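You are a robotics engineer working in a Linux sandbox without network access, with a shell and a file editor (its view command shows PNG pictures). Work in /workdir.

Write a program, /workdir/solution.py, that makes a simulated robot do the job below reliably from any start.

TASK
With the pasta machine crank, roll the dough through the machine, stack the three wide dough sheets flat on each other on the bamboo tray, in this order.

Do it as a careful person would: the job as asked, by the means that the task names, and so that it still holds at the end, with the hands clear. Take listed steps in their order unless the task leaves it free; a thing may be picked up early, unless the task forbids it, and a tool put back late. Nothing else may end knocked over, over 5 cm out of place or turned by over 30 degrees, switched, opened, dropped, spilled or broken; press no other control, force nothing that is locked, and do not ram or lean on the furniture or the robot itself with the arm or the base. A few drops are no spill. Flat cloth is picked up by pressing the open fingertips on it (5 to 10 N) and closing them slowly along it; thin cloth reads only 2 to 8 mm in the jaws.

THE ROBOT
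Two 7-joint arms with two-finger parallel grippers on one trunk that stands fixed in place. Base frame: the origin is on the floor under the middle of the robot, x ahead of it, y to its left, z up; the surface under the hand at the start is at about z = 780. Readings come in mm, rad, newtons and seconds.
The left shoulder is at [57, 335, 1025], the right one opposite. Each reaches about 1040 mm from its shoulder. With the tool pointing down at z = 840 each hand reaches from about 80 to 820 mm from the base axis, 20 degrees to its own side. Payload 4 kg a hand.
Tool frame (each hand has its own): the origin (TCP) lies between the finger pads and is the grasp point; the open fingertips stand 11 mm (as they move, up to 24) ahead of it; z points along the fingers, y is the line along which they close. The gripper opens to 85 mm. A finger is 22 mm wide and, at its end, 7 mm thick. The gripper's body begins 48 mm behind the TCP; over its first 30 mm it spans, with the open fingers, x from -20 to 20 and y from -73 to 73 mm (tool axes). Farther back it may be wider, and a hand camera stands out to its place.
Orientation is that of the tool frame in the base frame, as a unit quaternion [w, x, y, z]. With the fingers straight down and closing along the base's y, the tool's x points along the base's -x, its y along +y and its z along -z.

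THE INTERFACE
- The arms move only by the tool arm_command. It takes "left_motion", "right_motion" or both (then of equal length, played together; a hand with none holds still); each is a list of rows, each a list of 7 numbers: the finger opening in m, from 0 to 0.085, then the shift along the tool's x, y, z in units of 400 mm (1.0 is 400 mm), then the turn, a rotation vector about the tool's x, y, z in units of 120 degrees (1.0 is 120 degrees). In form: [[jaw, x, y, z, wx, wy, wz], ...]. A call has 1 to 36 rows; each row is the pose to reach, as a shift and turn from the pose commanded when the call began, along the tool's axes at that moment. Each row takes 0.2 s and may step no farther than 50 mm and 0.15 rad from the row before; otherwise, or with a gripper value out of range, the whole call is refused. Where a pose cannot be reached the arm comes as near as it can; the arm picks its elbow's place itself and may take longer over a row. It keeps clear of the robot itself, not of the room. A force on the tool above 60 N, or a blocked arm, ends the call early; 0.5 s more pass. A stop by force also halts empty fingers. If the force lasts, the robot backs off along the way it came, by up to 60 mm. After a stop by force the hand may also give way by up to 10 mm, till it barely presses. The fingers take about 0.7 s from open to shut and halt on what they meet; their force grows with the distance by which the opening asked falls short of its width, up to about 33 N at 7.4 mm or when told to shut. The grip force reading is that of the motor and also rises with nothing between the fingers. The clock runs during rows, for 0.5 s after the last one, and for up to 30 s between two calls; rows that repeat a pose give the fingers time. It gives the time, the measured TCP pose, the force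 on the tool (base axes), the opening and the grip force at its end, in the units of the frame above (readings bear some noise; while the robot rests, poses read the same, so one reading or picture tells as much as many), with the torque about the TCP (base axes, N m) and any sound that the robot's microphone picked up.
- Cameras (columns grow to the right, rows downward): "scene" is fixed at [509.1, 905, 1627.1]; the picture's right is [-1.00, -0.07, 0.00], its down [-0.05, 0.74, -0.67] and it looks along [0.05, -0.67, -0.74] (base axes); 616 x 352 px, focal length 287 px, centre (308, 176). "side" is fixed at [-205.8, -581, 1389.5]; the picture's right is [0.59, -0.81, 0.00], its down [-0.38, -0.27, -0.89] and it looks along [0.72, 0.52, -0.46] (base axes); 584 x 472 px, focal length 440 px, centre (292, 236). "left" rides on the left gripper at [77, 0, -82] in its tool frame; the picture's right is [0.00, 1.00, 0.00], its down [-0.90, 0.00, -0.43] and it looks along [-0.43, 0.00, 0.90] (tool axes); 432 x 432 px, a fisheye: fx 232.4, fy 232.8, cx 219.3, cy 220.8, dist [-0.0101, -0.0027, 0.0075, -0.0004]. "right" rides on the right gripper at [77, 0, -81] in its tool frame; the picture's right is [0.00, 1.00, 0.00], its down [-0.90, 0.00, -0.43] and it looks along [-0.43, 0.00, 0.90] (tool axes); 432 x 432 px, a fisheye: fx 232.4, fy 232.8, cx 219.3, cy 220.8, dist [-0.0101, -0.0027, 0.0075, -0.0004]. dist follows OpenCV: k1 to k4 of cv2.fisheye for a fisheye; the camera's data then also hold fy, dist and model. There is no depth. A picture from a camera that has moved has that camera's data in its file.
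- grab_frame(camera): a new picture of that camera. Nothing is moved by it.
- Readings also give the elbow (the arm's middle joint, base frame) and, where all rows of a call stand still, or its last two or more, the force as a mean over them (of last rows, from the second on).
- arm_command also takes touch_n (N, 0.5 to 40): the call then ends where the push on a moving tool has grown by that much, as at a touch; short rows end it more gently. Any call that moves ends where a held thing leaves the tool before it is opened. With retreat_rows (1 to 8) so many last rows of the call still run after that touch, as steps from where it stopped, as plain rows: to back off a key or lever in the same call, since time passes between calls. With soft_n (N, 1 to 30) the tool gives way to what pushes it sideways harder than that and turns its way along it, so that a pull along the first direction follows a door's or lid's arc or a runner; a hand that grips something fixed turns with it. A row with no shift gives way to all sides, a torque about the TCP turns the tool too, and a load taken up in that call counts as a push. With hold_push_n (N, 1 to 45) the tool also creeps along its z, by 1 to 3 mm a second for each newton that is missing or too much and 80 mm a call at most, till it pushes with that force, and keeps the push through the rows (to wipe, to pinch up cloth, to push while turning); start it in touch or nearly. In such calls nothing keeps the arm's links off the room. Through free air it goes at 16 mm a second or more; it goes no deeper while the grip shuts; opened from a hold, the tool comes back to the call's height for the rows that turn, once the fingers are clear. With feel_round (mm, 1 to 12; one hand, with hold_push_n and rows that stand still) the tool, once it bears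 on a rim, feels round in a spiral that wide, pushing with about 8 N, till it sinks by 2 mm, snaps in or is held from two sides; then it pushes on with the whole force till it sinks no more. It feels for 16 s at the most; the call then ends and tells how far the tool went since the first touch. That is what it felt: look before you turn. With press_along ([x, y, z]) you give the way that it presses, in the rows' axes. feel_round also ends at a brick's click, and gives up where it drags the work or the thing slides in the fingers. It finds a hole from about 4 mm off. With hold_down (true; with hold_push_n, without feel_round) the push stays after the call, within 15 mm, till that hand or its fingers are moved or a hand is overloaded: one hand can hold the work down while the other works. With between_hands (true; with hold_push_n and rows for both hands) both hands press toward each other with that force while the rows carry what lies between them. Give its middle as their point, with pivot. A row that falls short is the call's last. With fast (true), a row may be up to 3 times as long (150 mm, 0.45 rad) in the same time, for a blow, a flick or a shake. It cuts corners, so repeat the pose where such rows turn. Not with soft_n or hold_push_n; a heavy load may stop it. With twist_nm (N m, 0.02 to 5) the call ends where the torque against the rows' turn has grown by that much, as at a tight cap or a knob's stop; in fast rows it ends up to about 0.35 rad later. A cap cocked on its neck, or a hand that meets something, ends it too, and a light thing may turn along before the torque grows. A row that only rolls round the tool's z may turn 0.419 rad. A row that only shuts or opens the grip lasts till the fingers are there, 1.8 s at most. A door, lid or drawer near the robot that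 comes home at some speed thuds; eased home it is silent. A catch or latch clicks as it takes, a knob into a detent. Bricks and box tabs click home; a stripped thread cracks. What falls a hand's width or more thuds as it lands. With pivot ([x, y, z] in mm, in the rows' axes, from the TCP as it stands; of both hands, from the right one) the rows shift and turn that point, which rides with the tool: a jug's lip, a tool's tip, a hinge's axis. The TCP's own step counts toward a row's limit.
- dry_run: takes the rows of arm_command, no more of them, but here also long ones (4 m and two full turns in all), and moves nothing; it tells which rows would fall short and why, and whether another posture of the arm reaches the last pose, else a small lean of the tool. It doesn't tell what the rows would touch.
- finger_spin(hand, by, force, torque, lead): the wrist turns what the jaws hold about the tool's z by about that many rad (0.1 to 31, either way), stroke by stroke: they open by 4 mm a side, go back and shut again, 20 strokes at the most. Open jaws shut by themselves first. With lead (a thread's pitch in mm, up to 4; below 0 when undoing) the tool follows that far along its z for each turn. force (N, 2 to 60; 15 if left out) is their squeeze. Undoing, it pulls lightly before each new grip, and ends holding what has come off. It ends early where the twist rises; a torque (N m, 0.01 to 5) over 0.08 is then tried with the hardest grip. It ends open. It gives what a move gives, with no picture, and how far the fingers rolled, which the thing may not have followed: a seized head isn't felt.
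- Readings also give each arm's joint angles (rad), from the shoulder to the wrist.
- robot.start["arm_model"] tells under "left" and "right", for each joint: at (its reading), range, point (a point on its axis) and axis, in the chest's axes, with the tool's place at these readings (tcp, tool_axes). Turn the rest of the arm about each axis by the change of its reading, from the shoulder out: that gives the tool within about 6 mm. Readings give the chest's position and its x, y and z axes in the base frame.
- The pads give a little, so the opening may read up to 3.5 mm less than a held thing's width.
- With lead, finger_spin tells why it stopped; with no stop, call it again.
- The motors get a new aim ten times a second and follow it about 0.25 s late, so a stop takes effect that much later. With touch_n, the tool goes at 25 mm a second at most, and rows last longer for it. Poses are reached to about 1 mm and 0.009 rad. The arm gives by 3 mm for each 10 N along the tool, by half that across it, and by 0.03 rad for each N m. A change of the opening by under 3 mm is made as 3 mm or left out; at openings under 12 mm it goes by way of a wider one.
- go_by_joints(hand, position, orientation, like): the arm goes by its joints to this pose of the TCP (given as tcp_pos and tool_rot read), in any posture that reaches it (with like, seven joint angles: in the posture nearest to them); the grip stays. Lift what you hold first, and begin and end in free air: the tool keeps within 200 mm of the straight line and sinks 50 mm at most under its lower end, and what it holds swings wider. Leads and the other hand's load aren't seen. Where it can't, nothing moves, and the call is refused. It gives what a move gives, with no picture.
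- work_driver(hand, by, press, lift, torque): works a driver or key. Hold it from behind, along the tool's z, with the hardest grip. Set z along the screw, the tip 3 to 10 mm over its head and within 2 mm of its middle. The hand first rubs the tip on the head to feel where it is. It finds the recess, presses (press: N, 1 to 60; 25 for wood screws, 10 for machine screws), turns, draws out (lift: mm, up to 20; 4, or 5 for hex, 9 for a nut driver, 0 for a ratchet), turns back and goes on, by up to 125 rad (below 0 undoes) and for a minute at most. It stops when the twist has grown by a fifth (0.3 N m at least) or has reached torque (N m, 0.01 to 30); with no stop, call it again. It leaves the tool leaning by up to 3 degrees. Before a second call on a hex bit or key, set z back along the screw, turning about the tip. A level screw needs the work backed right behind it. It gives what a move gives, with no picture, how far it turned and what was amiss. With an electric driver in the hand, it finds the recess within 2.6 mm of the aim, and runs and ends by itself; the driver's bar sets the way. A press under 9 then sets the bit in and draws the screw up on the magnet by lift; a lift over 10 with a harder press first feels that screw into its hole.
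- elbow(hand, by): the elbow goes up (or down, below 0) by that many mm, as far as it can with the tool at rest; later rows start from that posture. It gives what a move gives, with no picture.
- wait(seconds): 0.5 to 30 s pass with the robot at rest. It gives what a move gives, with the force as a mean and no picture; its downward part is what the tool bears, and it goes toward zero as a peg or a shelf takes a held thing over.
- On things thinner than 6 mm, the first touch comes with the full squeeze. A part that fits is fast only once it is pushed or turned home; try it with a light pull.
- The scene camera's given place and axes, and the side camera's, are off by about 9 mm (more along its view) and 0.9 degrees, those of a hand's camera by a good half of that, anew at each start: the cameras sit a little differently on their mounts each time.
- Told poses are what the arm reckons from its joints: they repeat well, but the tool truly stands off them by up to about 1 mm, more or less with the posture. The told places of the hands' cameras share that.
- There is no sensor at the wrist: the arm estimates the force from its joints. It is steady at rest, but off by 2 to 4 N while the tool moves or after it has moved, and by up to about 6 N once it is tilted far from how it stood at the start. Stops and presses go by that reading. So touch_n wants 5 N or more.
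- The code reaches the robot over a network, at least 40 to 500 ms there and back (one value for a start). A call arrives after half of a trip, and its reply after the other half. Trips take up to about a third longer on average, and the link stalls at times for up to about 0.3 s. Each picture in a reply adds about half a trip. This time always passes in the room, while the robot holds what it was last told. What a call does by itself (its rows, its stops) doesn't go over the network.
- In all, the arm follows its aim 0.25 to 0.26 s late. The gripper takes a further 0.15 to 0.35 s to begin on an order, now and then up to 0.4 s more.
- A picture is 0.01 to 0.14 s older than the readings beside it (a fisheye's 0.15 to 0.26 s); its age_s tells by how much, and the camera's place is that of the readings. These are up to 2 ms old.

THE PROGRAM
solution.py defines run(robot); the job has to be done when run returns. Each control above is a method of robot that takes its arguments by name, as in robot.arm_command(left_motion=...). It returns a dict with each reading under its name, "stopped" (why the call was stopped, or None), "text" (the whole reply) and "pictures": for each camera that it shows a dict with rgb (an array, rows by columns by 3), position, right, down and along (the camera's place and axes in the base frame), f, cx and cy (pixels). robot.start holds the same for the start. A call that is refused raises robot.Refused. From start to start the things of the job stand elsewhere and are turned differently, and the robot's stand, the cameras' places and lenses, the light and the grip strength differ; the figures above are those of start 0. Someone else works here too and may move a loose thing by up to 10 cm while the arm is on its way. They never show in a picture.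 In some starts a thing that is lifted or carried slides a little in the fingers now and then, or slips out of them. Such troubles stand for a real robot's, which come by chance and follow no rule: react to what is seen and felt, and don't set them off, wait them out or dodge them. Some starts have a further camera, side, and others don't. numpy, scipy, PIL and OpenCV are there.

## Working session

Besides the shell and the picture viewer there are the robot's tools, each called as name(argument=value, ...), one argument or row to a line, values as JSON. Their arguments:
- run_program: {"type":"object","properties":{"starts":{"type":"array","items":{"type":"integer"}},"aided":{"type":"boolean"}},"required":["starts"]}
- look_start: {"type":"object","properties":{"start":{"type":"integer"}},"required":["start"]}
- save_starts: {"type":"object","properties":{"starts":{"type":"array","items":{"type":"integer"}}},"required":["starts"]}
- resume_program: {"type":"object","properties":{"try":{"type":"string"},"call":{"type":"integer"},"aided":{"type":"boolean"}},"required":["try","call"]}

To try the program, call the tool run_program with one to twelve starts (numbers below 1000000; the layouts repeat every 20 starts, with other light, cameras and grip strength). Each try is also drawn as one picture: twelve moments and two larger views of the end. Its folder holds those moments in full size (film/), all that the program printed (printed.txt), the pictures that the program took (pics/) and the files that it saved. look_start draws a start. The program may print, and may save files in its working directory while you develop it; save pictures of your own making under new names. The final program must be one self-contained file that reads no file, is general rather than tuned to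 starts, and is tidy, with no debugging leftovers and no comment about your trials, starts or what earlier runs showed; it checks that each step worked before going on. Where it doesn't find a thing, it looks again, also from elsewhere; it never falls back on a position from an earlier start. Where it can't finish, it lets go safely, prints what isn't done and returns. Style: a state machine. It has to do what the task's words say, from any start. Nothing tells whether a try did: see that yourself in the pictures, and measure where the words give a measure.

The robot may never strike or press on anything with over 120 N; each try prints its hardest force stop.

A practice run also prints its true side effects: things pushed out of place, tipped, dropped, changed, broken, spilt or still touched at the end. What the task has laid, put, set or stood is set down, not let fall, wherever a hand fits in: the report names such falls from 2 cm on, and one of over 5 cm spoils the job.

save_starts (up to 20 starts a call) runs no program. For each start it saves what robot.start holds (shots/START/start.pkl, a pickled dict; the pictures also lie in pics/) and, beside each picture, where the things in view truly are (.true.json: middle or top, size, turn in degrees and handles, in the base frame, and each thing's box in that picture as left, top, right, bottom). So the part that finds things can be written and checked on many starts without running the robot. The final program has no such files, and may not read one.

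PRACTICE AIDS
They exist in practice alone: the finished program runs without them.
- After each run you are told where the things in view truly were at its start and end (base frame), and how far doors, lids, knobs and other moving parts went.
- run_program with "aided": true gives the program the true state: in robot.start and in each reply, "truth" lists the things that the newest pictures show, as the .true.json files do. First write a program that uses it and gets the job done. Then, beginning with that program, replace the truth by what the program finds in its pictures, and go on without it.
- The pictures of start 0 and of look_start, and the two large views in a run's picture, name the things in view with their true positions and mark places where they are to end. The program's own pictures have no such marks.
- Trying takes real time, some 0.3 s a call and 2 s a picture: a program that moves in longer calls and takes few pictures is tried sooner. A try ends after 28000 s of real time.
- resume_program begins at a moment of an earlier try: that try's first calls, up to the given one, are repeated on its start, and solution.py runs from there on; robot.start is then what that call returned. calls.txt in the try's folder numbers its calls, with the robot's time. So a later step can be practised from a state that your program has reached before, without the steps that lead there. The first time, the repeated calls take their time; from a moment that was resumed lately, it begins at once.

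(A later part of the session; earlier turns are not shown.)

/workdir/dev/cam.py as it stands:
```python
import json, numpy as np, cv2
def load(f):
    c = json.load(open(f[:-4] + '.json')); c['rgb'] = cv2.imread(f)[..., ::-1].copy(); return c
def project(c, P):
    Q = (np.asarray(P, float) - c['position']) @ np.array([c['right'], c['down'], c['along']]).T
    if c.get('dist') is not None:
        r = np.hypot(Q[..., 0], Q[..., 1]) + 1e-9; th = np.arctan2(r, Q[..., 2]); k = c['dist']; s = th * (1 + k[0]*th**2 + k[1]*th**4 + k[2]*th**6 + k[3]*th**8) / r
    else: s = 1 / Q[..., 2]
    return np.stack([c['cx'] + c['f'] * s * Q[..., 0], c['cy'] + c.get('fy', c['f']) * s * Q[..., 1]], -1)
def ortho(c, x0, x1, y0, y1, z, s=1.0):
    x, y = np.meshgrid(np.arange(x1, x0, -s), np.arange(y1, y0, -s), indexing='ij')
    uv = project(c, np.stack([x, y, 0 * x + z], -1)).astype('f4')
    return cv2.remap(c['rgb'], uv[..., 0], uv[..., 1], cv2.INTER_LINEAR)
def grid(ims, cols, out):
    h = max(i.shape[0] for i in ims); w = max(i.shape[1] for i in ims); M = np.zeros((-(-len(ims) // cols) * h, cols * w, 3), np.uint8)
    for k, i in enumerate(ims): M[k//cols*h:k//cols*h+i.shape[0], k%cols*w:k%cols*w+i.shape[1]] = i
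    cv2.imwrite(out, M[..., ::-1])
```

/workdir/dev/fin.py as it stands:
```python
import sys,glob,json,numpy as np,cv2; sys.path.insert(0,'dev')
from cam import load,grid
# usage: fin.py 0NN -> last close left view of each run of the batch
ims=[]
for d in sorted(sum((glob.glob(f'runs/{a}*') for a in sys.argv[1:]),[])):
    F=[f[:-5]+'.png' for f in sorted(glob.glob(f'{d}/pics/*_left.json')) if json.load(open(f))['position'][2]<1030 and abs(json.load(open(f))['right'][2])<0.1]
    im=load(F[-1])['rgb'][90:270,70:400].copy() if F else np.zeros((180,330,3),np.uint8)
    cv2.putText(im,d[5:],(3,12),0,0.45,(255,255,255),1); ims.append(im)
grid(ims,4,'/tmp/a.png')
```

run_program(
  starts=[200,202,203,204,205,206,207,208,209,211,214,215],
)

```text
start 200: the program ran to its end; ended at 399 s after 172 calls; force stops 0; side effects: none; picture: runs/064_start200/film.png
truly, at the start (base frame, mm): pasta machine crank middle [503.0, -495.0, 871.0], turned to -0.0 degrees (shut 0.0, open 360.0); flattened dough piece middle [532.0, -547.0, 901.0]; dough sheet middle [804.0, -276.0, 782.0]; dough sheet middle [740.0, -285.0, 782.0]; dough sheet middle [676.0, -285.0, 782.0]; bamboo tray middle [717.0, 457.0, 796.0], turned -88.0 degrees; dough lump middle [616.0, 74.0, 827.0]; floury dough bowl middle [608.0, 58.0, 827.0], turned -90.0 degrees; dough ball middle [797.0, 105.0, 797.0]; dough ball middle [811.0, 57.0, 797.0]; purple spatula middle [522.0, -296.0, 784.0], turned -151.0 degrees; dough ball middle [853.0, 111.0, 796.0]; dough ball middle [859.0, 55.0, 795.0]; dough ball middle [867.0, 9.0, 797.0]; plain roller middle [566.0, -548.0, 880.0], turned to -0.0 degrees (shut 0.0, open 360.0); dough ball middle [899.0, 114.0, 796.0]
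truly, at the end (base frame, mm): pasta machine crank middle [503.0, -495.0, 871.0], turned to 720.6 degrees (shut 0.0, open 360.0); flattened dough piece middle [541.0, -460.0, 789.0]; dough sheet middle [616.0, 412.0, 798.0]; dough sheet middle [603.0, 397.0, 795.0]; dough sheet middle [606.0, 402.0, 792.0]; bamboo tray middle [717.0, 457.0, 796.0], turned -88.0 degrees; thickness dial middle [668.0, -536.0, 880.0], turned to 45.0 degrees (shut 0.0, open 270.0); purple spatula middle [522.0, -296.0, 784.0], turned -151.0 degrees; pepper packet middle [813.0, -526.0, 820.0]; plain roller middle [566.0, -548.0, 880.0], turned to 720.6 degrees (shut 0.0, open 360.0); baking powder lid middle [750.0, -585.0, 884.0], turned 100.0 degrees; baking powder tub middle [750.0, -585.0, 835.0], turned 100.0 degrees; margarine lid middle [865.0, -562.0, 866.0], turned -65.0 degrees; left wide noodle roller middle [563.0, -599.0, 887.0], turned to 0.0 degrees (shut 0.0, open 360.0); dough ball middle [864.0, -93.0, 795.0]; margarine tub middle [865.0, -562.0, 826.0], turned -65.0 degrees
truly, parts that move: pasta machine crank turns from 0 (shut) to 360 (open) degrees: -0 at the start, -0 to 720.6 on the way, 720.6 at the end; plain roller turns from 0 (shut) to 360 (open) degrees: -0 at the start, -0 to 720.6 on the way, 720.6 at the end; left wide noodle roller turns from 0 (shut) to 360 (open) degrees: 0 at the start, 0 to 0 on the way, 0 at the end; right wide noodle roller turns from 0 (shut) to 360 (open) degrees: 0 at the start, 0 to 0 on the way, 0 at the end; left fine noodle roller turns from 0 (shut) to 360 (open) degrees: 0 at the start, 0 to 0 on the way, 0 at the end; right fine noodle roller turns from 0 (shut) to 360 (open) degrees: 0 at the start, 0 to 0 on the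 way, 0 at the end; thickness dial turns from 0 (shut) to 270 (open) degrees: 45 at the start, 44.9 to 45 on the way, 45 at the end
The dough is rolled and the sheets are stacked.

start 202: the program ran to its end; ended at 386 s after 173 calls; force stops 0; side effects: none; picture: runs/064_start202/film.png
truly, at the start (base frame, mm): pasta machine crank middle [503.0, -495.0, 871.0], turned to -0.0 degrees (shut 0.0, open 360.0); flattened dough piece middle [532.0, -547.0, 901.0]; dough sheet middle [804.0, -276.0, 782.0]; dough sheet middle [740.0, -285.0, 782.0]; dough sheet middle [676.0, -285.0, 782.0]; bamboo tray middle [645.0, 463.0, 796.0], turned -94.0 degrees; dough lump middle [616.0, 74.0, 827.0]; floury dough bowl middle [608.0, 58.0, 827.0], turned -90.0 degrees; purple spatula middle [522.0, -296.0, 784.0], turned -151.0 degrees; plain roller middle [566.0, -548.0, 880.0], turned to -0.0 degrees (shut 0.0, open 360.0); dough ball middle [797.0, 105.0, 797.0]
truly, at the end (base frame, mm): pasta machine crank middle [503.0, -495.0, 871.0], turned to 719.8 degrees (shut 0.0, open 360.0); flattened dough piece middle [541.0, -462.0, 789.0]; dough sheet middle [556.0, 453.0, 797.0]; dough sheet middle [537.0, 429.0, 795.0]; dough sheet middle [538.0, 432.0, 792.0]; bamboo tray middle [645.0, 463.0, 796.0], turned -94.0 degrees; thickness dial middle [668.0, -536.0, 880.0], turned to 45.0 degrees (shut 0.0, open 270.0); purple spatula middle [522.0, -296.0, 784.0], turned -151.0 degrees; dried celery packet middle [771.0, -532.0, 807.0]; pepper packet middle [813.0, -526.0, 820.0]; baking powder lid middle [750.0, -585.0, 884.0], turned 100.0 degrees; plain roller middle [566.0, -548.0, 880.0], turned to 719.8 degrees (shut 0.0, open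 360.0); baking powder tub middle [750.0, -585.0, 835.0], turned 100.0 degrees; margarine lid middle [865.0, -562.0, 866.0], turned -65.0 degrees; dough ball middle [864.0, -93.0, 795.0]; margarine tub middle [865.0, -562.0, 826.0], turned -65.0 degrees
truly, parts that move: pasta machine crank turns from 0 (shut) to 360 (open) degrees: -0 at the start, -0 to 719.8 on the way, 719.8 at the end; plain roller turns from 0 (shut) to 360 (open) degrees: -0 at the start, -0 to 719.8 on the way, 719.8 at the end; left wide noodle roller turns from 0 (shut) to 360 (open) degrees: 0 at the start, 0 to 0 on the way, 0 at the end; right wide noodle roller turns from 0 (shut) to 360 (open) degrees: 0 at the start, 0 to 0 on the way, 0 at the end; left fine noodle roller turns from 0 (shut) to 360 (open) degrees: 0 at the start, 0 to 0 on the way, 0 at the end; right fine noodle roller turns from 0 (shut) to 360 (open) degrees: 0 at the start, 0 to 0 on the way, 0 at the end; thickness dial turns from 0 (shut) to 270 (open) degrees: 45 at the start, 44.9 to 45 on the way, 45 at the end
The dough is rolled and the sheets are stacked.

start 203: the program ran to its end; ended at 263 s after 117 calls; force stops 0; side effects: dough sheet is still touched; picture: runs/064_start203/film.png
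truly, at the start (base frame, mm): pasta machine crank middle [503.0, -445.0, 871.0], turned to -0.0 degrees (shut 0.0, open 360.0); flattened dough piece middle [532.0, -497.0, 901.0]; dough sheet middle [804.0, -226.0, 782.0]; dough sheet middle [740.0, -236.0, 782.0]; dough sheet middle [676.0, -235.0, 782.0]; bamboo tray middle [727.0, 509.0, 796.0], turned -92.0 degrees; dough lump middle [616.0, 124.0, 827.0]; floury dough bowl middle [608.0, 108.0, 827.0], turned -90.0 degrees; purple spatula middle [522.0, -246.0, 784.0], turned -151.0 degrees; plain roller middle [566.0, -498.0, 880.0], turned to -0.0 degrees (shut 0.0, open 360.0); thickness dial middle [668.0, -486.0, 880.0], turned to 45.0 degrees (shut 0.0, open 270.0)
truly, at the end (base frame, mm): pasta machine crank middle [503.0, -445.0, 872.0], turned to 721.0 degrees (shut 0.0, open 360.0); flattened dough piece middle [541.0, -411.0, 789.0]; dough sheet middle [804.0, -226.0, 782.0]; dough sheet middle [740.0, -236.0, 782.0]; dough sheet middle [587.0, 446.0, 792.0]; bamboo tray middle [727.0, 509.0, 796.0], turned -92.0 degrees; dough lump middle [616.0, 124.0, 827.0]; floury dough bowl middle [608.0, 108.0, 827.0], turned -90.0 degrees; rested dough strip middle [849.0, 364.0, 791.0], its own corners [[767.0, 385.0, 791.0], [765.0, 356.0, 791.0], [930.0, 344.0, 790.0], [932.0, 373.0, 791.0]], 100% lying open; rested dough strip middle [847.0, 440.0, 791.0], its own corners [[759.0, 458.0, 790.0], [759.0, 427.0, 791.0], [936.0, 423.0, 791.0], [936.0, 454.0, 791.0]], 100% lying open; rested dough strip middle [861.0, 402.0, 791.0], its own corners [[787.0, 418.0, 790.0], [786.0, 392.0, 790.0], [935.0, 386.0, 790.0], [935.0, 412.0, 790.0]], 100% lying open; rested dough strip middle [860.0, 478.0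, 791.0], its own corners [[781.0, 496.0, 790.0], [780.0, 469.0, 791.0], [938.0, 460.0, 791.0], [939.0, 487.0, 791.0]], 100% lying open; dough ball middle [797.0, 155.0, 797.0]; dough ball middle [853.0, 161.0, 796.0]; dough ball middle [811.0, 107.0, 797.0]; dough ball middle [899.0, 163.0, 796.0]
truly, parts that move: pasta machine crank turns from 0 (shut) to 360 (open) degrees: -0 at the start, -0 to 721 on the way, 721 at the end; plain roller turns from 0 (shut) to 360 (open) degrees: -0 at the start, -0 to 721 on the way, 721 at the end; thickness dial turns from 0 (shut) to 270 (open) degrees: 45 at the start, 44.9 to 45 on the way, 45 at the end; left wide noodle roller turns from 0 (shut) to 360 (open) degrees: 0 at the start, 0 to 0 on the way, 0 at the end; right wide noodle roller turns from 0 (shut) to 360 (open) degrees: 0 at the start, 0 to 0 on the way, 0 at the end; left fine noodle roller turns from 0 (shut) to 360 (open) degrees: 0 at the start, 0 to 0 on the way, 0 at the end; right fine noodle roller turns from 0 (shut) to 360 (open) degrees: 0 at the start, 0 to 0 on the way, 0 at the end
Not done: a sheet clings to the fingers; only 0 of 3 sheets are stacked
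Sheet 1 clung to the fingers; its held end may be creased.

start 204: the program ran to its end; ended at 369 s after 172 calls; force stops 0; side effects: none; picture: runs/064_start204/film.png
truly, at the start (base frame, mm): pasta machine crank middle [503.0, -495.0, 871.0], turned to -0.0 degrees (shut 0.0, open 360.0); flattened dough piece middle [532.0, -547.0, 901.0]; dough sheet middle [804.0, -276.0, 782.0]; dough sheet middle [740.0, -286.0, 782.0]; dough sheet middle [676.0, -285.0, 782.0]; bamboo tray middle [722.0, 445.0, 796.0], turned -85.0 degrees; purple spatula middle [522.0, -296.0, 784.0], turned -151.0 degrees; dough lump middle [616.0, 74.0, 827.0]; floury dough bowl middle [608.0, 58.0, 827.0], turned -90.0 degrees; plain roller middle [566.0, -548.0, 880.0], turned to -0.0 degrees (shut 0.0, open 360.0); thickness dial middle [668.0, -536.0, 880.0], turned to 45.0 degrees (shut 0.0, open 270.0); left wide noodle roller middle [563.0, -600.0, 887.0], turned to 0.0 degrees (shut 0.0, open 360.0); right wide noodle roller middle [562.0, -617.0, 887.0], turned to 0.0 degrees (shut 0.0, open 360.0); left fine noodle roller middle [561.0, -635.0, 887.0], turned to 0.0 degrees (shut 0.0, open 360.0); right fine noodle roller middle [560.0, -652.0, 887.0], turned to 0.0 degrees (shut 0.0, open 360.0); baking powder lid middle [750.0, -585.0, 884.0], turned 100.0 degrees
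truly, at the end (base frame, mm): pasta machine crank middle [503.0, -495.0, 871.0], turned to 720.2 degrees (shut 0.0, open 360.0); flattened dough piece middle [541.0, -462.0, 789.0]; dough sheet middle [628.0, 400.0, 798.0]; dough sheet middle [617.0, 388.0, 795.0]; dough sheet middle [628.0, 394.0, 792.0]; bamboo tray middle [721.0, 445.0, 796.0], turned -85.0 degrees; thickness dial middle [668.0, -536.0, 880.0], turned to 45.0 degrees (shut 0.0, open 270.0); purple spatula middle [522.0, -296.0, 784.0], turned -151.0 degrees; pepper packet middle [813.0, -526.0, 820.0]; plain roller middle [566.0, -548.0, 880.0], turned to 720.2 degrees (shut 0.0, open 360.0); baking powder lid middle [750.0, -585.0, 884.0], turned 100.0 degrees; baking powder tub middle [750.0, -585.0, 835.0], turned 100.0 degrees; margarine lid middle [865.0, -563.0, 866.0], turned -65.0 degrees; dough ball middle [864.0, -93.0, 795.0]; left wide noodle roller middle [563.0, -600.0, 887.0], turned to 0.0 degrees (shut 0.0, open 360.0); margarine tub middle [865.0, -563.0, 826.0], turned -65.0 degrees
truly, parts that move: pasta machine crank turns from 0 (shut) to 360 (open) degrees: -0 at the start, -0 to 720.2 on the way, 720.2 at the end; plain roller turns from 0 (shut) to 360 (open) degrees: -0 at the start, -0 to 720.2 on the way, 720.2 at the end; thickness dial turns from 0 (shut) to 270 (open) degrees: 45 at the start, 44.9 to 45 on the way, 45 at the end; left wide noodle roller turns from 0 (shut) to 360 (open) degrees: 0 at the start, 0 to 0 on the way, 0 at the end; right wide noodle roller turns from 0 (shut) to 360 (open) degrees: 0 at the start, 0 to 0 on the way, 0 at the end; left fine noodle roller turns from 0 (shut) to 360 (open) degrees: 0 at the start, 0 to 0 on the way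, 0 at the end; right fine noodle roller turns from 0 (shut) to 360 (open) degrees: 0 at the start, 0 to 0 on the way, 0 at the end
The dough is rolled and the sheets are stacked.

start 205: the program ran to its end; ended at 426 s after 177 calls; force stops 0; side effects: none; picture: runs/064_start205/film.png
truly, at the start (base frame, mm): pasta machine crank middle [503.0, -595.0, 871.0], turned to -0.0 degrees (shut 0.0, open 360.0); flattened dough piece middle [532.0, -647.0, 901.0]; dough sheet middle [804.0, -376.0, 782.0]; dough sheet middle [740.0, -386.0, 782.0]; dough sheet middle [676.0, -385.0, 782.0]; bamboo tray middle [678.0, 338.0, 796.0], turned -87.0 degrees; dough lump middle [616.0, -26.0, 827.0]; floury dough bowl middle [608.0, -42.0, 827.0], turned -90.0 degrees; purple spatula middle [522.0, -396.0, 784.0], turned -151.0 degrees; dough ball middle [797.0, 5.0, 797.0]; plain roller middle [566.0, -648.0, 880.0], turned to -0.0 degrees (shut 0.0, open 360.0); dough ball middle [811.0, -43.0, 797.0]; rested dough strip middle [812.0, 204.0, 791.0], its own corners [[728.0, 218.0, 791.0], [729.0, 189.0, 791.0], [895.0, 191.0, 790.0], [894.0, 220.0, 791.0]], 100% lying open; left wide noodle roller middle [563.0, -700.0, 887.0], turned to 0.0 degrees (shut 0.0, open 360.0); dough ball middle [853.0, 11.0, 796.0]; thickness dial middle [668.0, -636.0, 880.0], turned to 45.0 degrees (shut 0.0, open 270.0)
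truly, at the end (base frame, mm): pasta machine crank middle [503.0, -595.0, 872.0], turned to 720.7 degrees (shut 0.0, open 360.0); flattened dough piece middle [541.0, -562.0, 789.0]; dough sheet middle [615.0, 314.0, 798.0]; dough sheet middle [598.0, 299.0, 795.0]; dough sheet middle [599.0, 303.0, 792.0]; bamboo tray middle [678.0, 338.0, 796.0], turned -87.0 degrees; thickness dial middle [668.0, -636.0, 880.0], turned to 45.0 degrees (shut 0.0, open 270.0); purple spatula middle [522.0, -396.0, 784.0], turned -151.0 degrees; plain roller middle [566.0, -648.0, 880.0], turned to 720.7 degrees (shut 0.0, open 360.0); pepper packet middle [813.0, -626.0, 820.0]; baking powder lid middle [750.0, -685.0, 884.0], turned 100.0 degrees; baking powder tub middle [750.0, -685.0, 835.0], turned 100.0 degrees; margarine lid middle [865.0, -663.0, 866.0], turned -65.0 degrees; left wide noodle roller middle [563.0, -700.0, 887.0], turned to 0.0 degrees (shut 0.0, open 360.0); dough ball middle [864.0, -193.0, 795.0]; margarine tub middle [865.0, -663.0, 826.0], turned -65.0 degrees
truly, parts that move: pasta machine crank turns from 0 (shut) to 360 (open) degrees: -0 at the start, -0 to 720.7 on the way, 720.7 at the end; plain roller turns from 0 (shut) to 360 (open) degrees: -0 at the start, -0 to 720.7 on the way, 720.7 at the end; left wide noodle roller turns from 0 (shut) to 360 (open) degrees: 0 at the start, 0 to 0 on the way, 0 at the end; thickness dial turns from 0 (shut) to 270 (open) degrees: 45 at the start, 44.9 to 45 on the way, 45 at the end; right wide noodle roller turns from 0 (shut) to 360 (open) degrees: 0 at the start, 0 to 0 on the way, 0 at the end; left fine noodle roller turns from 0 (shut) to 360 (open) degrees: 0 at the start, 0 to 0 on the way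, 0 at the end; right fine noodle roller turns from 0 (shut) to 360 (open) degrees: 0 at the start, 0 to 0 on the way, 0 at the end
The dough is rolled and the sheets are stacked.

start 206: the program ran to its end; ended at 373 s after 172 calls; force stops 0; side effects: none; picture: runs/064_start206/film.png
truly, at the start (base frame, mm): pasta machine crank middle [503.0, -495.0, 871.0], turned to -0.0 degrees (shut 0.0, open 360.0); flattened dough piece middle [532.0, -547.0, 901.0]; dough sheet middle [804.0, -276.0, 782.0]; dough sheet middle [740.0, -286.0, 782.0]; dough sheet middle [676.0, -285.0, 782.0]; bamboo tray middle [599.0, 461.0, 796.0], turned -89.0 degrees; dough lump middle [616.0, 74.0, 827.0]; floury dough bowl middle [608.0, 58.0, 827.0], turned -90.0 degrees; purple spatula middle [522.0, -296.0, 784.0], turned -151.0 degrees; plain roller middle [566.0, -548.0, 880.0], turned to -0.0 degrees (shut 0.0, open 360.0); rested dough strip middle [727.0, 322.0, 791.0], its own corners [[644.0, 339.0, 791.0], [644.0, 310.0, 791.0], [810.0, 305.0, 790.0], [810.0, 334.0, 791.0]], 100% lying open; left wide noodle roller middle [563.0, -600.0, 887.0], turned to 0.0 degrees (shut 0.0, open 360.0); thickness dial middle [668.0, -536.0, 880.0], turned to 45.0 degrees (shut 0.0, open 270.0); rested dough strip middle [738.0, 360.0, 791.0], its own corners [[663.0, 372.0, 790.0], [664.0, 347.0, 790.0], [812.0, 348.0, 790.0], [812.0, 373.0, 790.0]], 100% lying open; right wide noodle roller middle [562.0, -617.0, 887.0], turned to 0.0 degrees (shut 0.0, open 360.0); dough ball middle [797.0, 105.0, 797.0]
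truly, at the end (base frame, mm): pasta machine crank middle [503.0, -495.0, 871.0], turned to 720.1 degrees (shut 0.0, open 360.0); flattened dough piece middle [541.0, -462.0, 789.0]; dough sheet middle [502.0, 436.0, 797.0]; dough sheet middle [495.0, 422.0, 795.0]; dough sheet middle [491.0, 423.0, 792.0]; bamboo tray middle [599.0, 461.0, 796.0], turned -89.0 degrees; thickness dial middle [668.0, -536.0, 880.0], turned to 45.0 degrees (shut 0.0, open 270.0); purple spatula middle [522.0, -296.0, 784.0], turned -151.0 degrees; pepper packet middle [813.0, -526.0, 820.0]; plain roller middle [566.0, -548.0, 880.0], turned to 720.1 degrees (shut 0.0, open 360.0); baking powder lid middle [750.0, -585.0, 884.0], turned 100.0 degrees; baking powder tub middle [750.0, -585.0, 835.0], turned 100.0 degrees; margarine lid middle [865.0, -563.0, 866.0], turned -65.0 degrees; dough ball middle [864.0, -93.0, 795.0]; margarine tub middle [865.0, -563.0, 826.0], turned -65.0 degrees; left wide noodle roller middle [563.0, -600.0, 887.0], turned to 0.0 degrees (shut 0.0, open 360.0)
truly, parts that move: pasta machine crank turns from 0 (shut) to 360 (open) degrees: -0 at the start, -0 to 720.1 on the way, 720.1 at the end; plain roller turns from 0 (shut) to 360 (open) degrees: -0 at the start, -0 to 720.1 on the way, 720.1 at the end; left wide noodle roller turns from 0 (shut) to 360 (open) degrees: 0 at the start, 0 to 0 on the way, 0 at the end; thickness dial turns from 0 (shut) to 270 (open) degrees: 45 at the start, 44.9 to 45 on the way, 45 at the end; right wide noodle roller turns from 0 (shut) to 360 (open) degrees: 0 at the start, 0 to 0 on the way, 0 at the end; left fine noodle roller turns from 0 (shut) to 360 (open) degrees: 0 at the start, 0 to 0 on the way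, 0 at the end; right fine noodle roller turns from 0 (shut) to 360 (open) degrees: 0 at the start, 0 to 0 on the way, 0 at the end
The dough is rolled and the sheets are stacked.

start 207: the program ran to its end; ended at 390 s after 172 calls; force stops 0; side effects: none; picture: runs/064_start207/film.png
truly, at the start (base frame, mm): pasta machine crank middle [503.0, -445.0, 871.0], turned to -0.0 degrees (shut 0.0, open 360.0); flattened dough piece middle [532.0, -497.0, 901.0]; dough sheet middle [804.0, -226.0, 782.0]; dough sheet middle [740.0, -235.0, 782.0]; dough sheet middle [676.0, -235.0, 782.0]; bamboo tray middle [678.0, 508.0, 796.0], turned -87.0 degrees; dough lump middle [616.0, 124.0, 827.0]; floury dough bowl middle [608.0, 108.0, 827.0], turned -90.0 degrees; purple spatula middle [522.0, -246.0, 784.0], turned -151.0 degrees; plain roller middle [566.0, -498.0, 880.0], turned to -0.0 degrees (shut 0.0, open 360.0)
truly, at the end (base frame, mm): pasta machine crank middle [503.0, -445.0, 871.0], turned to 719.4 degrees (shut 0.0, open 360.0); flattened dough piece middle [541.0, -411.0, 789.0]; dough sheet middle [570.0, 447.0, 798.0]; dough sheet middle [559.0, 436.0, 795.0]; dough sheet middle [562.0, 441.0, 792.0]; bamboo tray middle [678.0, 508.0, 796.0], turned -87.0 degrees; thickness dial middle [668.0, -486.0, 880.0], turned to 45.0 degrees (shut 0.0, open 270.0); purple spatula middle [522.0, -246.0, 784.0], turned -151.0 degrees; plain roller middle [566.0, -498.0, 880.0], turned to 719.4 degrees (shut 0.0, open 360.0); pepper packet middle [813.0, -476.0, 820.0]; baking powder lid middle [750.0, -535.0, 884.0], turned 100.0 degrees; baking powder tub middle [750.0, -535.0, 835.0], turned 100.0 degrees; margarine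 lid middle [865.0, -512.0, 866.0], turned -65.0 degrees; margarine tub middle [865.0, -512.0, 826.0], turned -65.0 degrees; blue plastic basin middle [814.0, -536.0, 829.0], turned -90.0 degrees; dough ball middle [864.0, -43.0, 795.0]
truly, parts that move: pasta machine crank turns from 0 (shut) to 360 (open) degrees: -0 at the start, -0 to 719.4 on the way, 719.4 at the end; plain roller turns from 0 (shut) to 360 (open) degrees: -0 at the start, -0 to 719.4 on the way, 719.4 at the end; right wide noodle roller turns from 0 (shut) to 360 (open) degrees: 0 at the start, 0 to 0 on the way, 0 at the end; left fine noodle roller turns from 0 (shut) to 360 (open) degrees: 0 at the start, 0 to 0 on the way, 0 at the end; right fine noodle roller turns from 0 (shut) to 360 (open) degrees: 0 at the start, 0 to 0 on the way, 0 at the end; thickness dial turns from 0 (shut) to 270 (open) degrees: 45 at the start, 44.9 to 45 on the way, 45 at the end; left wide noodle roller turns from 0 (shut) to 360 (open) degrees: 0 at the start, 0 to 0 on the way, 0 at the end
The dough is rolled and the sheets are stacked.

start 208: the program ran to its end; ended at 370 s after 172 calls; force stops 0; side effects: none; picture: runs/064_start208/film.png
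truly, at the start (base frame, mm): pasta machine crank middle [503.0, -445.0, 871.0], turned to -0.0 degrees (shut 0.0, open 360.0); flattened dough piece middle [532.0, -497.0, 901.0]; dough sheet middle [804.0, -226.0, 782.0]; dough sheet middle [740.0, -236.0, 782.0]; dough sheet middle [676.0, -235.0, 782.0]; bamboo tray middle [708.0, 492.0, 796.0], turned -85.0 degrees; purple spatula middle [522.0, -246.0, 784.0], turned -151.0 degrees; dough lump middle [616.0, 124.0, 827.0]; floury dough bowl middle [608.0, 108.0, 827.0], turned -90.0 degrees; plain roller middle [566.0, -498.0, 880.0], turned to -0.0 degrees (shut 0.0, open 360.0); thickness dial middle [668.0, -486.0, 880.0], turned to 45.0 degrees (shut 0.0, open 270.0)
truly, at the end (base frame, mm): pasta machine crank middle [503.0, -445.0, 871.0], turned to 720.3 degrees (shut 0.0, open 360.0); flattened dough piece middle [541.0, -412.0, 789.0]; dough sheet middle [597.0, 436.0, 798.0]; dough sheet middle [589.0, 425.0, 795.0]; dough sheet middle [583.0, 424.0, 792.0]; bamboo tray middle [708.0, 492.0, 796.0], turned -85.0 degrees; thickness dial middle [668.0, -486.0, 880.0], turned to 45.0 degrees (shut 0.0, open 270.0); purple spatula middle [522.0, -246.0, 784.0], turned -151.0 degrees; pepper packet middle [813.0, -476.0, 820.0]; plain roller middle [566.0, -498.0, 880.0], turned to 720.3 degrees (shut 0.0, open 360.0); baking powder lid middle [750.0, -535.0, 884.0], turned 100.0 degrees; baking powder tub middle [750.0, -535.0, 835.0], turned 100.0 degrees; margarine lid middle [865.0, -513.0, 866.0], turned -65.0 degrees; dough ball middle [864.0, -43.0, 795.0]; margarine tub middle [865.0, -513.0, 826.0], turned -65.0 degrees; blue plastic basin middle [814.0, -536.0, 829.0], turned -90.0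 degrees
truly, parts that move: pasta machine crank turns from 0 (shut) to 360 (open) degrees: -0 at the start, -0 to 720.3 on the way, 720.3 at the end; plain roller turns from 0 (shut) to 360 (open) degrees: -0 at the start, -0 to 720.3 on the way, 720.3 at the end; thickness dial turns from 0 (shut) to 270 (open) degrees: 45 at the start, 44.9 to 45 on the way, 45 at the end; right wide noodle roller turns from 0 (shut) to 360 (open) degrees: 0 at the start, 0 to 0 on the way, 0 at the end; left fine noodle roller turns from 0 (shut) to 360 (open) degrees: 0 at the start, 0 to 0 on the way, 0 at the end; right fine noodle roller turns from 0 (shut) to 360 (open) degrees: 0 at the start, 0 to 0 on the way, 0 at the end; left wide noodle roller turns from 0 (shut) to 360 (open) degrees: 0 at the start, 0 to 0 on the way, 0 at the end
The dough is rolled and the sheets are stacked.

start 209: the program ran to its end; ended at 389 s after 172 calls; force stops 0; side effects: none; picture: runs/064_start209/film.png
truly, at the start (base frame, mm): pasta machine crank middle [503.0, -395.0, 871.0], turned to -0.0 degrees (shut 0.0, open 360.0); flattened dough piece middle [532.0, -447.0, 901.0]; dough sheet middle [804.0, -176.0, 782.0]; dough sheet middle [740.0, -186.0, 782.0]; dough sheet middle [676.0, -185.0, 782.0]; bamboo tray middle [672.0, 536.0, 796.0], turned -86.0 degrees; purple spatula middle [522.0, -196.0, 784.0], turned -151.0 degrees; plain roller middle [566.0, -448.0, 880.0], turned to -0.0 degrees (shut 0.0, open 360.0); thickness dial middle [668.0, -436.0, 880.0], turned to 45.0 degrees (shut 0.0, open 270.0); left wide noodle roller middle [563.0, -500.0, 887.0], turned to 0.0 degrees (shut 0.0, open 360.0); dough lump middle [616.0,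 174.0, 827.0]; floury dough bowl middle [608.0, 158.0, 827.0], turned -90.0 degrees; right wide noodle roller middle [562.0, -517.0, 887.0], turned to 0.0 degrees (shut 0.0, open 360.0); left fine noodle roller middle [561.0, -535.0, 887.0], turned to 0.0 degrees (shut 0.0, open 360.0); right fine noodle roller middle [560.0, -552.0, 887.0], turned to 0.0 degrees (shut 0.0, open 360.0); baking powder lid middle [750.0, -485.0, 884.0], turned 100.0 degrees
truly, at the end (base frame, mm): pasta machine crank middle [503.0, -395.0, 871.0], turned to 718.2 degrees (shut 0.0, open 360.0); flattened dough piece middle [541.0, -362.0, 789.0]; dough sheet middle [554.0, 480.0, 798.0]; dough sheet middle [547.0, 466.0, 795.0]; dough sheet middle [546.0, 463.0, 792.0]; bamboo tray middle [672.0, 536.0, 796.0], turned -86.0 degrees; thickness dial middle [668.0, -436.0, 880.0], turned to 45.0 degrees (shut 0.0, open 270.0); purple spatula middle [522.0, -196.0, 784.0], turned -151.0 degrees; plain roller middle [566.0, -448.0, 880.0], turned to 718.2 degrees (shut 0.0, open 360.0); pepper packet middle [813.0, -426.0, 820.0]; baking powder lid middle [750.0, -485.0, 884.0], turned 100.0 degrees; baking powder tub middle [750.0, -485.0, 835.0], turned 100.0 degrees; margarine lid middle [865.0, -463.0, 866.0], turned -65.0 degrees; dough ball middle [864.0, 7.0, 795.0]; blue plastic basin middle [814.0, -486.0, 829.0], turned -90.0 degrees; margarine tub middle [865.0, -463.0, 826.0], turned -65.0 degrees
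truly, parts that move: pasta machine crank turns from 0 (shut) to 360 (open) degrees: -0 at the start, -0 to 718.2 on the way, 718.2 at the end; plain roller turns from 0 (shut) to 360 (open) degrees: -0 at the start, -0 to 718.2 on the way, 718.2 at the end; thickness dial turns from 0 (shut) to 270 (open) degrees: 45 at the start, 44.9 to 45 on the way, 45 at the end; left wide noodle roller turns from 0 (shut) to 360 (open) degrees: 0 at the start, 0 to 0 on the way, 0 at the end; right wide noodle roller turns from 0 (shut) to 360 (open) degrees: 0 at the start, 0 to 0 on the way, 0 at the end; left fine noodle roller turns from 0 (shut) to 360 (open) degrees: 0 at the start, 0 to 0 on the way, 0 at the end; right fine noodle roller turns from 0 (shut) to 360 (open) degrees: 0 at the start, 0 to 0 on the way, 0 at the end
The dough is rolled and the sheets are stacked.

start 211: the program ran to its end; ended at 389 s after 172 calls; force stops 0; side effects: none; picture: runs/064_start211/film.png
truly, at the start (base frame, mm): pasta machine crank middle [503.0, -495.0, 871.0], turned to -0.0 degrees (shut 0.0, open 360.0); flattened dough piece middle [532.0, -547.0, 901.0]; dough sheet middle [804.0, -276.0, 782.0]; dough sheet middle [740.0, -286.0, 782.0]; dough sheet middle [676.0, -285.0, 782.0]; bamboo tray middle [712.0, 429.0, 796.0], turned -86.0 degrees; purple spatula middle [522.0, -296.0, 784.0], turned -151.0 degrees; plain roller middle [566.0, -548.0, 880.0], turned to -0.0 degrees (shut 0.0, open 360.0); dough lump middle [616.0, 74.0, 827.0]; floury dough bowl middle [608.0, 58.0, 827.0], turned -90.0 degrees; thickness dial middle [668.0, -536.0, 880.0], turned to 45.0 degrees (shut 0.0, open 270.0); left wide noodle roller middle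 [563.0, -600.0, 887.0], turned to 0.0 degrees (shut 0.0, open 360.0); right wide noodle roller middle [562.0, -617.0, 887.0], turned to 0.0 degrees (shut 0.0, open 360.0); left fine noodle roller middle [561.0, -635.0, 887.0], turned to 0.0 degrees (shut 0.0, open 360.0); right fine noodle roller middle [560.0, -652.0, 887.0], turned to 0.0 degrees (shut 0.0, open 360.0)
truly, at the end (base frame, mm): pasta machine crank middle [503.0, -495.0, 871.0], turned to 719.2 degrees (shut 0.0, open 360.0); flattened dough piece middle [541.0, -461.0, 789.0]; dough sheet middle [633.0, 381.0, 798.0]; dough sheet middle [624.0, 369.0, 795.0]; dough sheet middle [623.0, 371.0, 792.0]; bamboo tray middle [712.0, 429.0, 796.0], turned -86.0 degrees; thickness dial middle [668.0, -536.0, 880.0], turned to 45.0 degrees (shut 0.0, open 270.0); purple spatula middle [522.0, -296.0, 784.0], turned -151.0 degrees; pepper packet middle [813.0, -526.0, 820.0]; baking powder lid middle [750.0, -585.0, 884.0], turned 100.0 degrees; plain roller middle [566.0, -548.0, 880.0], turned to 719.2 degrees (shut 0.0, open 360.0); baking powder tub middle [750.0, -585.0, 835.0], turned 100.0 degrees; margarine lid middle [865.0, -563.0, 866.0], turned -65.0 degrees; dough ball middle [864.0, -93.0, 795.0]; margarine tub middle [865.0, -563.0, 826.0], turned -65.0 degrees; blue plastic basin middle [814.0, -586.0, 829.0], turned -90.0 degrees
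truly, parts that move: pasta machine crank turns from 0 (shut) to 360 (open) degrees: -0 at the start, -0 to 719.2 on the way, 719.2 at the end; plain roller turns from 0 (shut) to 360 (open) degrees: -0 at the start, -0 to 719.2 on the way, 719.2 at the end; thickness dial turns from 0 (shut) to 270 (open) degrees: 45 at the start, 44.9 to 45 on the way, 45 at the end; left wide noodle roller turns from 0 (shut) to 360 (open) degrees: 0 at the start, 0 to 0 on the way, 0 at the end; right wide noodle roller turns from 0 (shut) to 360 (open) degrees: 0 at the start, 0 to 0 on the way, 0 at the end; left fine noodle roller turns from 0 (shut) to 360 (open) degrees: 0 at the start, 0 to 0 on the way, 0 at the end; right fine noodle roller turns from 0 (shut) to 360 (open) degrees: 0 at the start, 0 to 0 on the way, 0 at the end
The dough is rolled and the sheets are stacked.

start 214: the program ran to its end; ended at 414 s after 175 calls; force stops 0; side effects: none; picture: runs/064_start214/film.png
truly, at the start (base frame, mm): pasta machine crank middle [503.0, -495.0, 871.0], turned to -0.0 degrees (shut 0.0, open 360.0); flattened dough piece middle [532.0, -547.0, 901.0]; dough sheet middle [804.0, -276.0, 782.0]; dough sheet middle [740.0, -286.0, 782.0]; dough sheet middle [676.0, -285.0, 782.0]; bamboo tray middle [684.0, 471.0, 796.0], turned -92.0 degrees; purple spatula middle [522.0, -296.0, 784.0], turned -151.0 degrees; dough lump middle [616.0, 74.0, 827.0]; floury dough bowl middle [608.0, 58.0, 827.0], turned -90.0 degrees; plain roller middle [566.0, -548.0, 880.0], turned to -0.0 degrees (shut 0.0, open 360.0); thickness dial middle [668.0, -536.0, 880.0], turned to 45.0 degrees (shut 0.0, open 270.0); left wide noodle roller middle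 [563.0, -600.0, 887.0], turned to 0.0 degrees (shut 0.0, open 360.0); right wide noodle roller middle [562.0, -617.0, 887.0], turned to 0.0 degrees (shut 0.0, open 360.0); left fine noodle roller middle [561.0, -635.0, 887.0], turned to 0.0 degrees (shut 0.0, open 360.0); right fine noodle roller middle [560.0, -652.0, 887.0], turned to 0.0 degrees (shut 0.0, open 360.0); baking powder lid middle [750.0, -585.0, 884.0], turned 100.0 degrees
truly, at the end (base frame, mm): pasta machine crank middle [503.0, -495.0, 871.0], turned to 720.1 degrees (shut 0.0, open 360.0); flattened dough piece middle [541.0, -461.0, 789.0]; dough sheet middle [570.0, 438.0, 798.0]; dough sheet middle [567.0, 432.0, 795.0]; dough sheet middle [565.0, 437.0, 792.0]; bamboo tray middle [684.0, 471.0, 796.0], turned -92.0 degrees; thickness dial middle [668.0, -536.0, 880.0], turned to 45.0 degrees (shut 0.0, open 270.0); purple spatula middle [522.0, -296.0, 784.0], turned -151.0 degrees; dried celery packet middle [771.0, -532.0, 807.0]; pepper packet middle [813.0, -526.0, 820.0]; plain roller middle [566.0, -548.0, 880.0], turned to 720.1 degrees (shut 0.0, open 360.0); baking powder lid middle [750.0, -585.0, 884.0], turned 100.0 degrees; baking powder tub middle [750.0, -585.0, 835.0], turned 100.0 degrees; margarine lid middle [865.0, -563.0, 866.0], turned -65.0 degrees; left wide noodle roller middle [563.0, -600.0, 887.0], turned to 0.0 degrees (shut 0.0, open 360.0); dough ball middle [864.0, -93.0, 795.0]
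truly, parts that move: pasta machine crank turns from 0 (shut) to 360 (open) degrees: -0 at the start, -0 to 720.1 on the way, 720.1 at the end; plain roller turns from 0 (shut) to 360 (open) degrees: -0 at the start, -0 to 720.1 on the way, 720.1 at the end; thickness dial turns from 0 (shut) to 270 (open) degrees: 45 at the start, 44.9 to 45 on the way, 45 at the end; left wide noodle roller turns from 0 (shut) to 360 (open) degrees: 0 at the start, 0 to 0 on the way, 0 at the end; right wide noodle roller turns from 0 (shut) to 360 (open) degrees: 0 at the start, 0 to 0 on the way, 0 at the end; left fine noodle roller turns from 0 (shut) to 360 (open) degrees: 0 at the start, 0 to 0 on the way, 0 at the end; right fine noodle roller turns from 0 (shut) to 360 (open) degrees: 0 at the start, 0 to 0 on the way, 0 at the end
The dough is rolled and the sheets are stacked.

start 215: the program ran to its end; ended at 377 s after 172 calls; force stops 0; side effects: none; picture: runs/064_start215/film.png
truly, at the start (base frame, mm): pasta machine crank middle [503.0, -495.0, 871.0], turned to -0.0 degrees (shut 0.0, open 360.0); flattened dough piece middle [532.0, -547.0, 901.0]; dough sheet middle [804.0, -276.0, 782.0]; dough sheet middle [740.0, -285.0, 782.0]; dough sheet middle [676.0, -285.0, 782.0]; bamboo tray middle [723.0, 479.0, 796.0], turned -90.0 degrees; dough lump middle [616.0, 74.0, 827.0]; floury dough bowl middle [608.0, 58.0, 827.0], turned -90.0 degrees; purple spatula middle [522.0, -296.0, 784.0], turned -151.0 degrees
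truly, at the end (base frame, mm): pasta machine crank middle [503.0, -495.0, 871.0], turned to 720.3 degrees (shut 0.0, open 360.0); flattened dough piece middle [541.0, -462.0, 789.0]; dough sheet middle [600.0, 425.0, 798.0]; dough sheet middle [590.0, 409.0, 795.0]; dough sheet middle [588.0, 414.0, 792.0]; bamboo tray middle [723.0, 479.0, 796.0], turned -90.0 degrees; thickness dial middle [668.0, -536.0, 880.0], turned to 45.0 degrees (shut 0.0, open 270.0); purple spatula middle [522.0, -296.0, 784.0], turned -151.0 degrees; dried celery packet middle [771.0, -532.0, 807.0]; pepper packet middle [813.0, -526.0, 820.0]; plain roller middle [566.0, -548.0, 880.0], turned to 720.3 degrees (shut 0.0, open 360.0); baking powder lid middle [750.0, -585.0, 884.0], turned 100.0 degrees; baking powder tub middle [750.0, -585.0, 835.0], turned 100.0 degrees; margarine lid middle [865.0, -562.0, 866.0], turned -65.0 degrees; dough ball middle [864.0, -93.0, 795.0]; margarine tub middle [865.0, -562.0, 826.0], turned -65.0 degrees
truly, parts that move: pasta machine crank turns from 0 (shut) to 360 (open) degrees: -0 at the start, -0 to 720.3 on the way, 720.3 at the end; plain roller turns from 0 (shut) to 360 (open) degrees: -0 at the start, -0 to 720.3 on the way, 720.3 at the end; left wide noodle roller turns from 0 (shut) to 360 (open) degrees: 0 at the start, 0 to 0 on the way, 0 at the end; right wide noodle roller turns from 0 (shut) to 360 (open) degrees: 0 at the start, 0 to 0 on the way, 0 at the end; left fine noodle roller turns from 0 (shut) to 360 (open) degrees: 0 at the start, 0 to 0 on the way, 0 at the end; right fine noodle roller turns from 0 (shut) to 360 (open) degrees: 0 at the start, 0 to 0 on the way, 0 at the end; thickness dial turns from 0 (shut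) to 270 (open) degrees: 45 at the start, 44.9 to 45 on the way, 45 at the end
The dough is rolled and the sheets are stacked.
```

```bash
cd /workdir; python3 dev/fin.py 064
```

```text
(no output)
```

View /tmp/a.png

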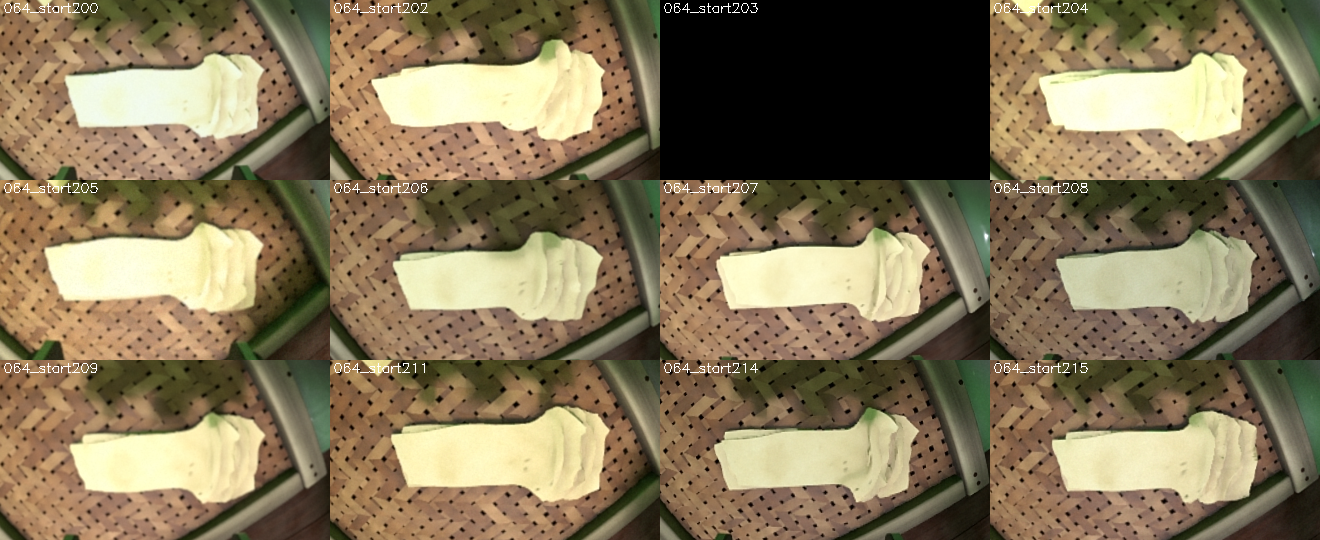

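```bash
cd /workdir && cmp solution.py dev/main_v5.py && echo same && wc -l solution.py && ls && ls dev | head -100
```

```text
same
949 solution.py
dev
pics
runs
shots
solution.py
start0
a.png
b.png
c.png
cam.py
closings.py
d.png
e1.py
e10.py
e11.py
e12.py
e13.py
e14.py
e15.py
e16.py
e17.py
e18.py
e19.py
e2.py
e20.py
e21.py
e22.py
e23.py
e24.py
e25.py
e26.py
e27.py
e28.py
e29.py
e3.py
e4.py
e5.py
e6.py
e7.py
e8.py
e9.py
ed.py
ends.py
fin.py
hard.py
inject.py
k1.py
l.sh
lib.py
lint.py
log.sh
m.py
m_right.png
m_scene.png
main.py
main5.py
main_v1.py
main_v2.py
main_v3.py
main_v4.py
main_v5.py
mont.py
mont2.py
ncl.py
p.sh
queue.txt
res.py
res2.py
res3.py
res4.py
res5.py
s.sh
seq.py
skip.py
skip5.py
summ.py
t_col.py
t_handle.py
t_lift.py
t_piece.py
t_rolled.py
t_sheets.py
t_stack.py
tail.py
tops.py
v.py
v28.py
v29.py
wrap.py
z.py
```

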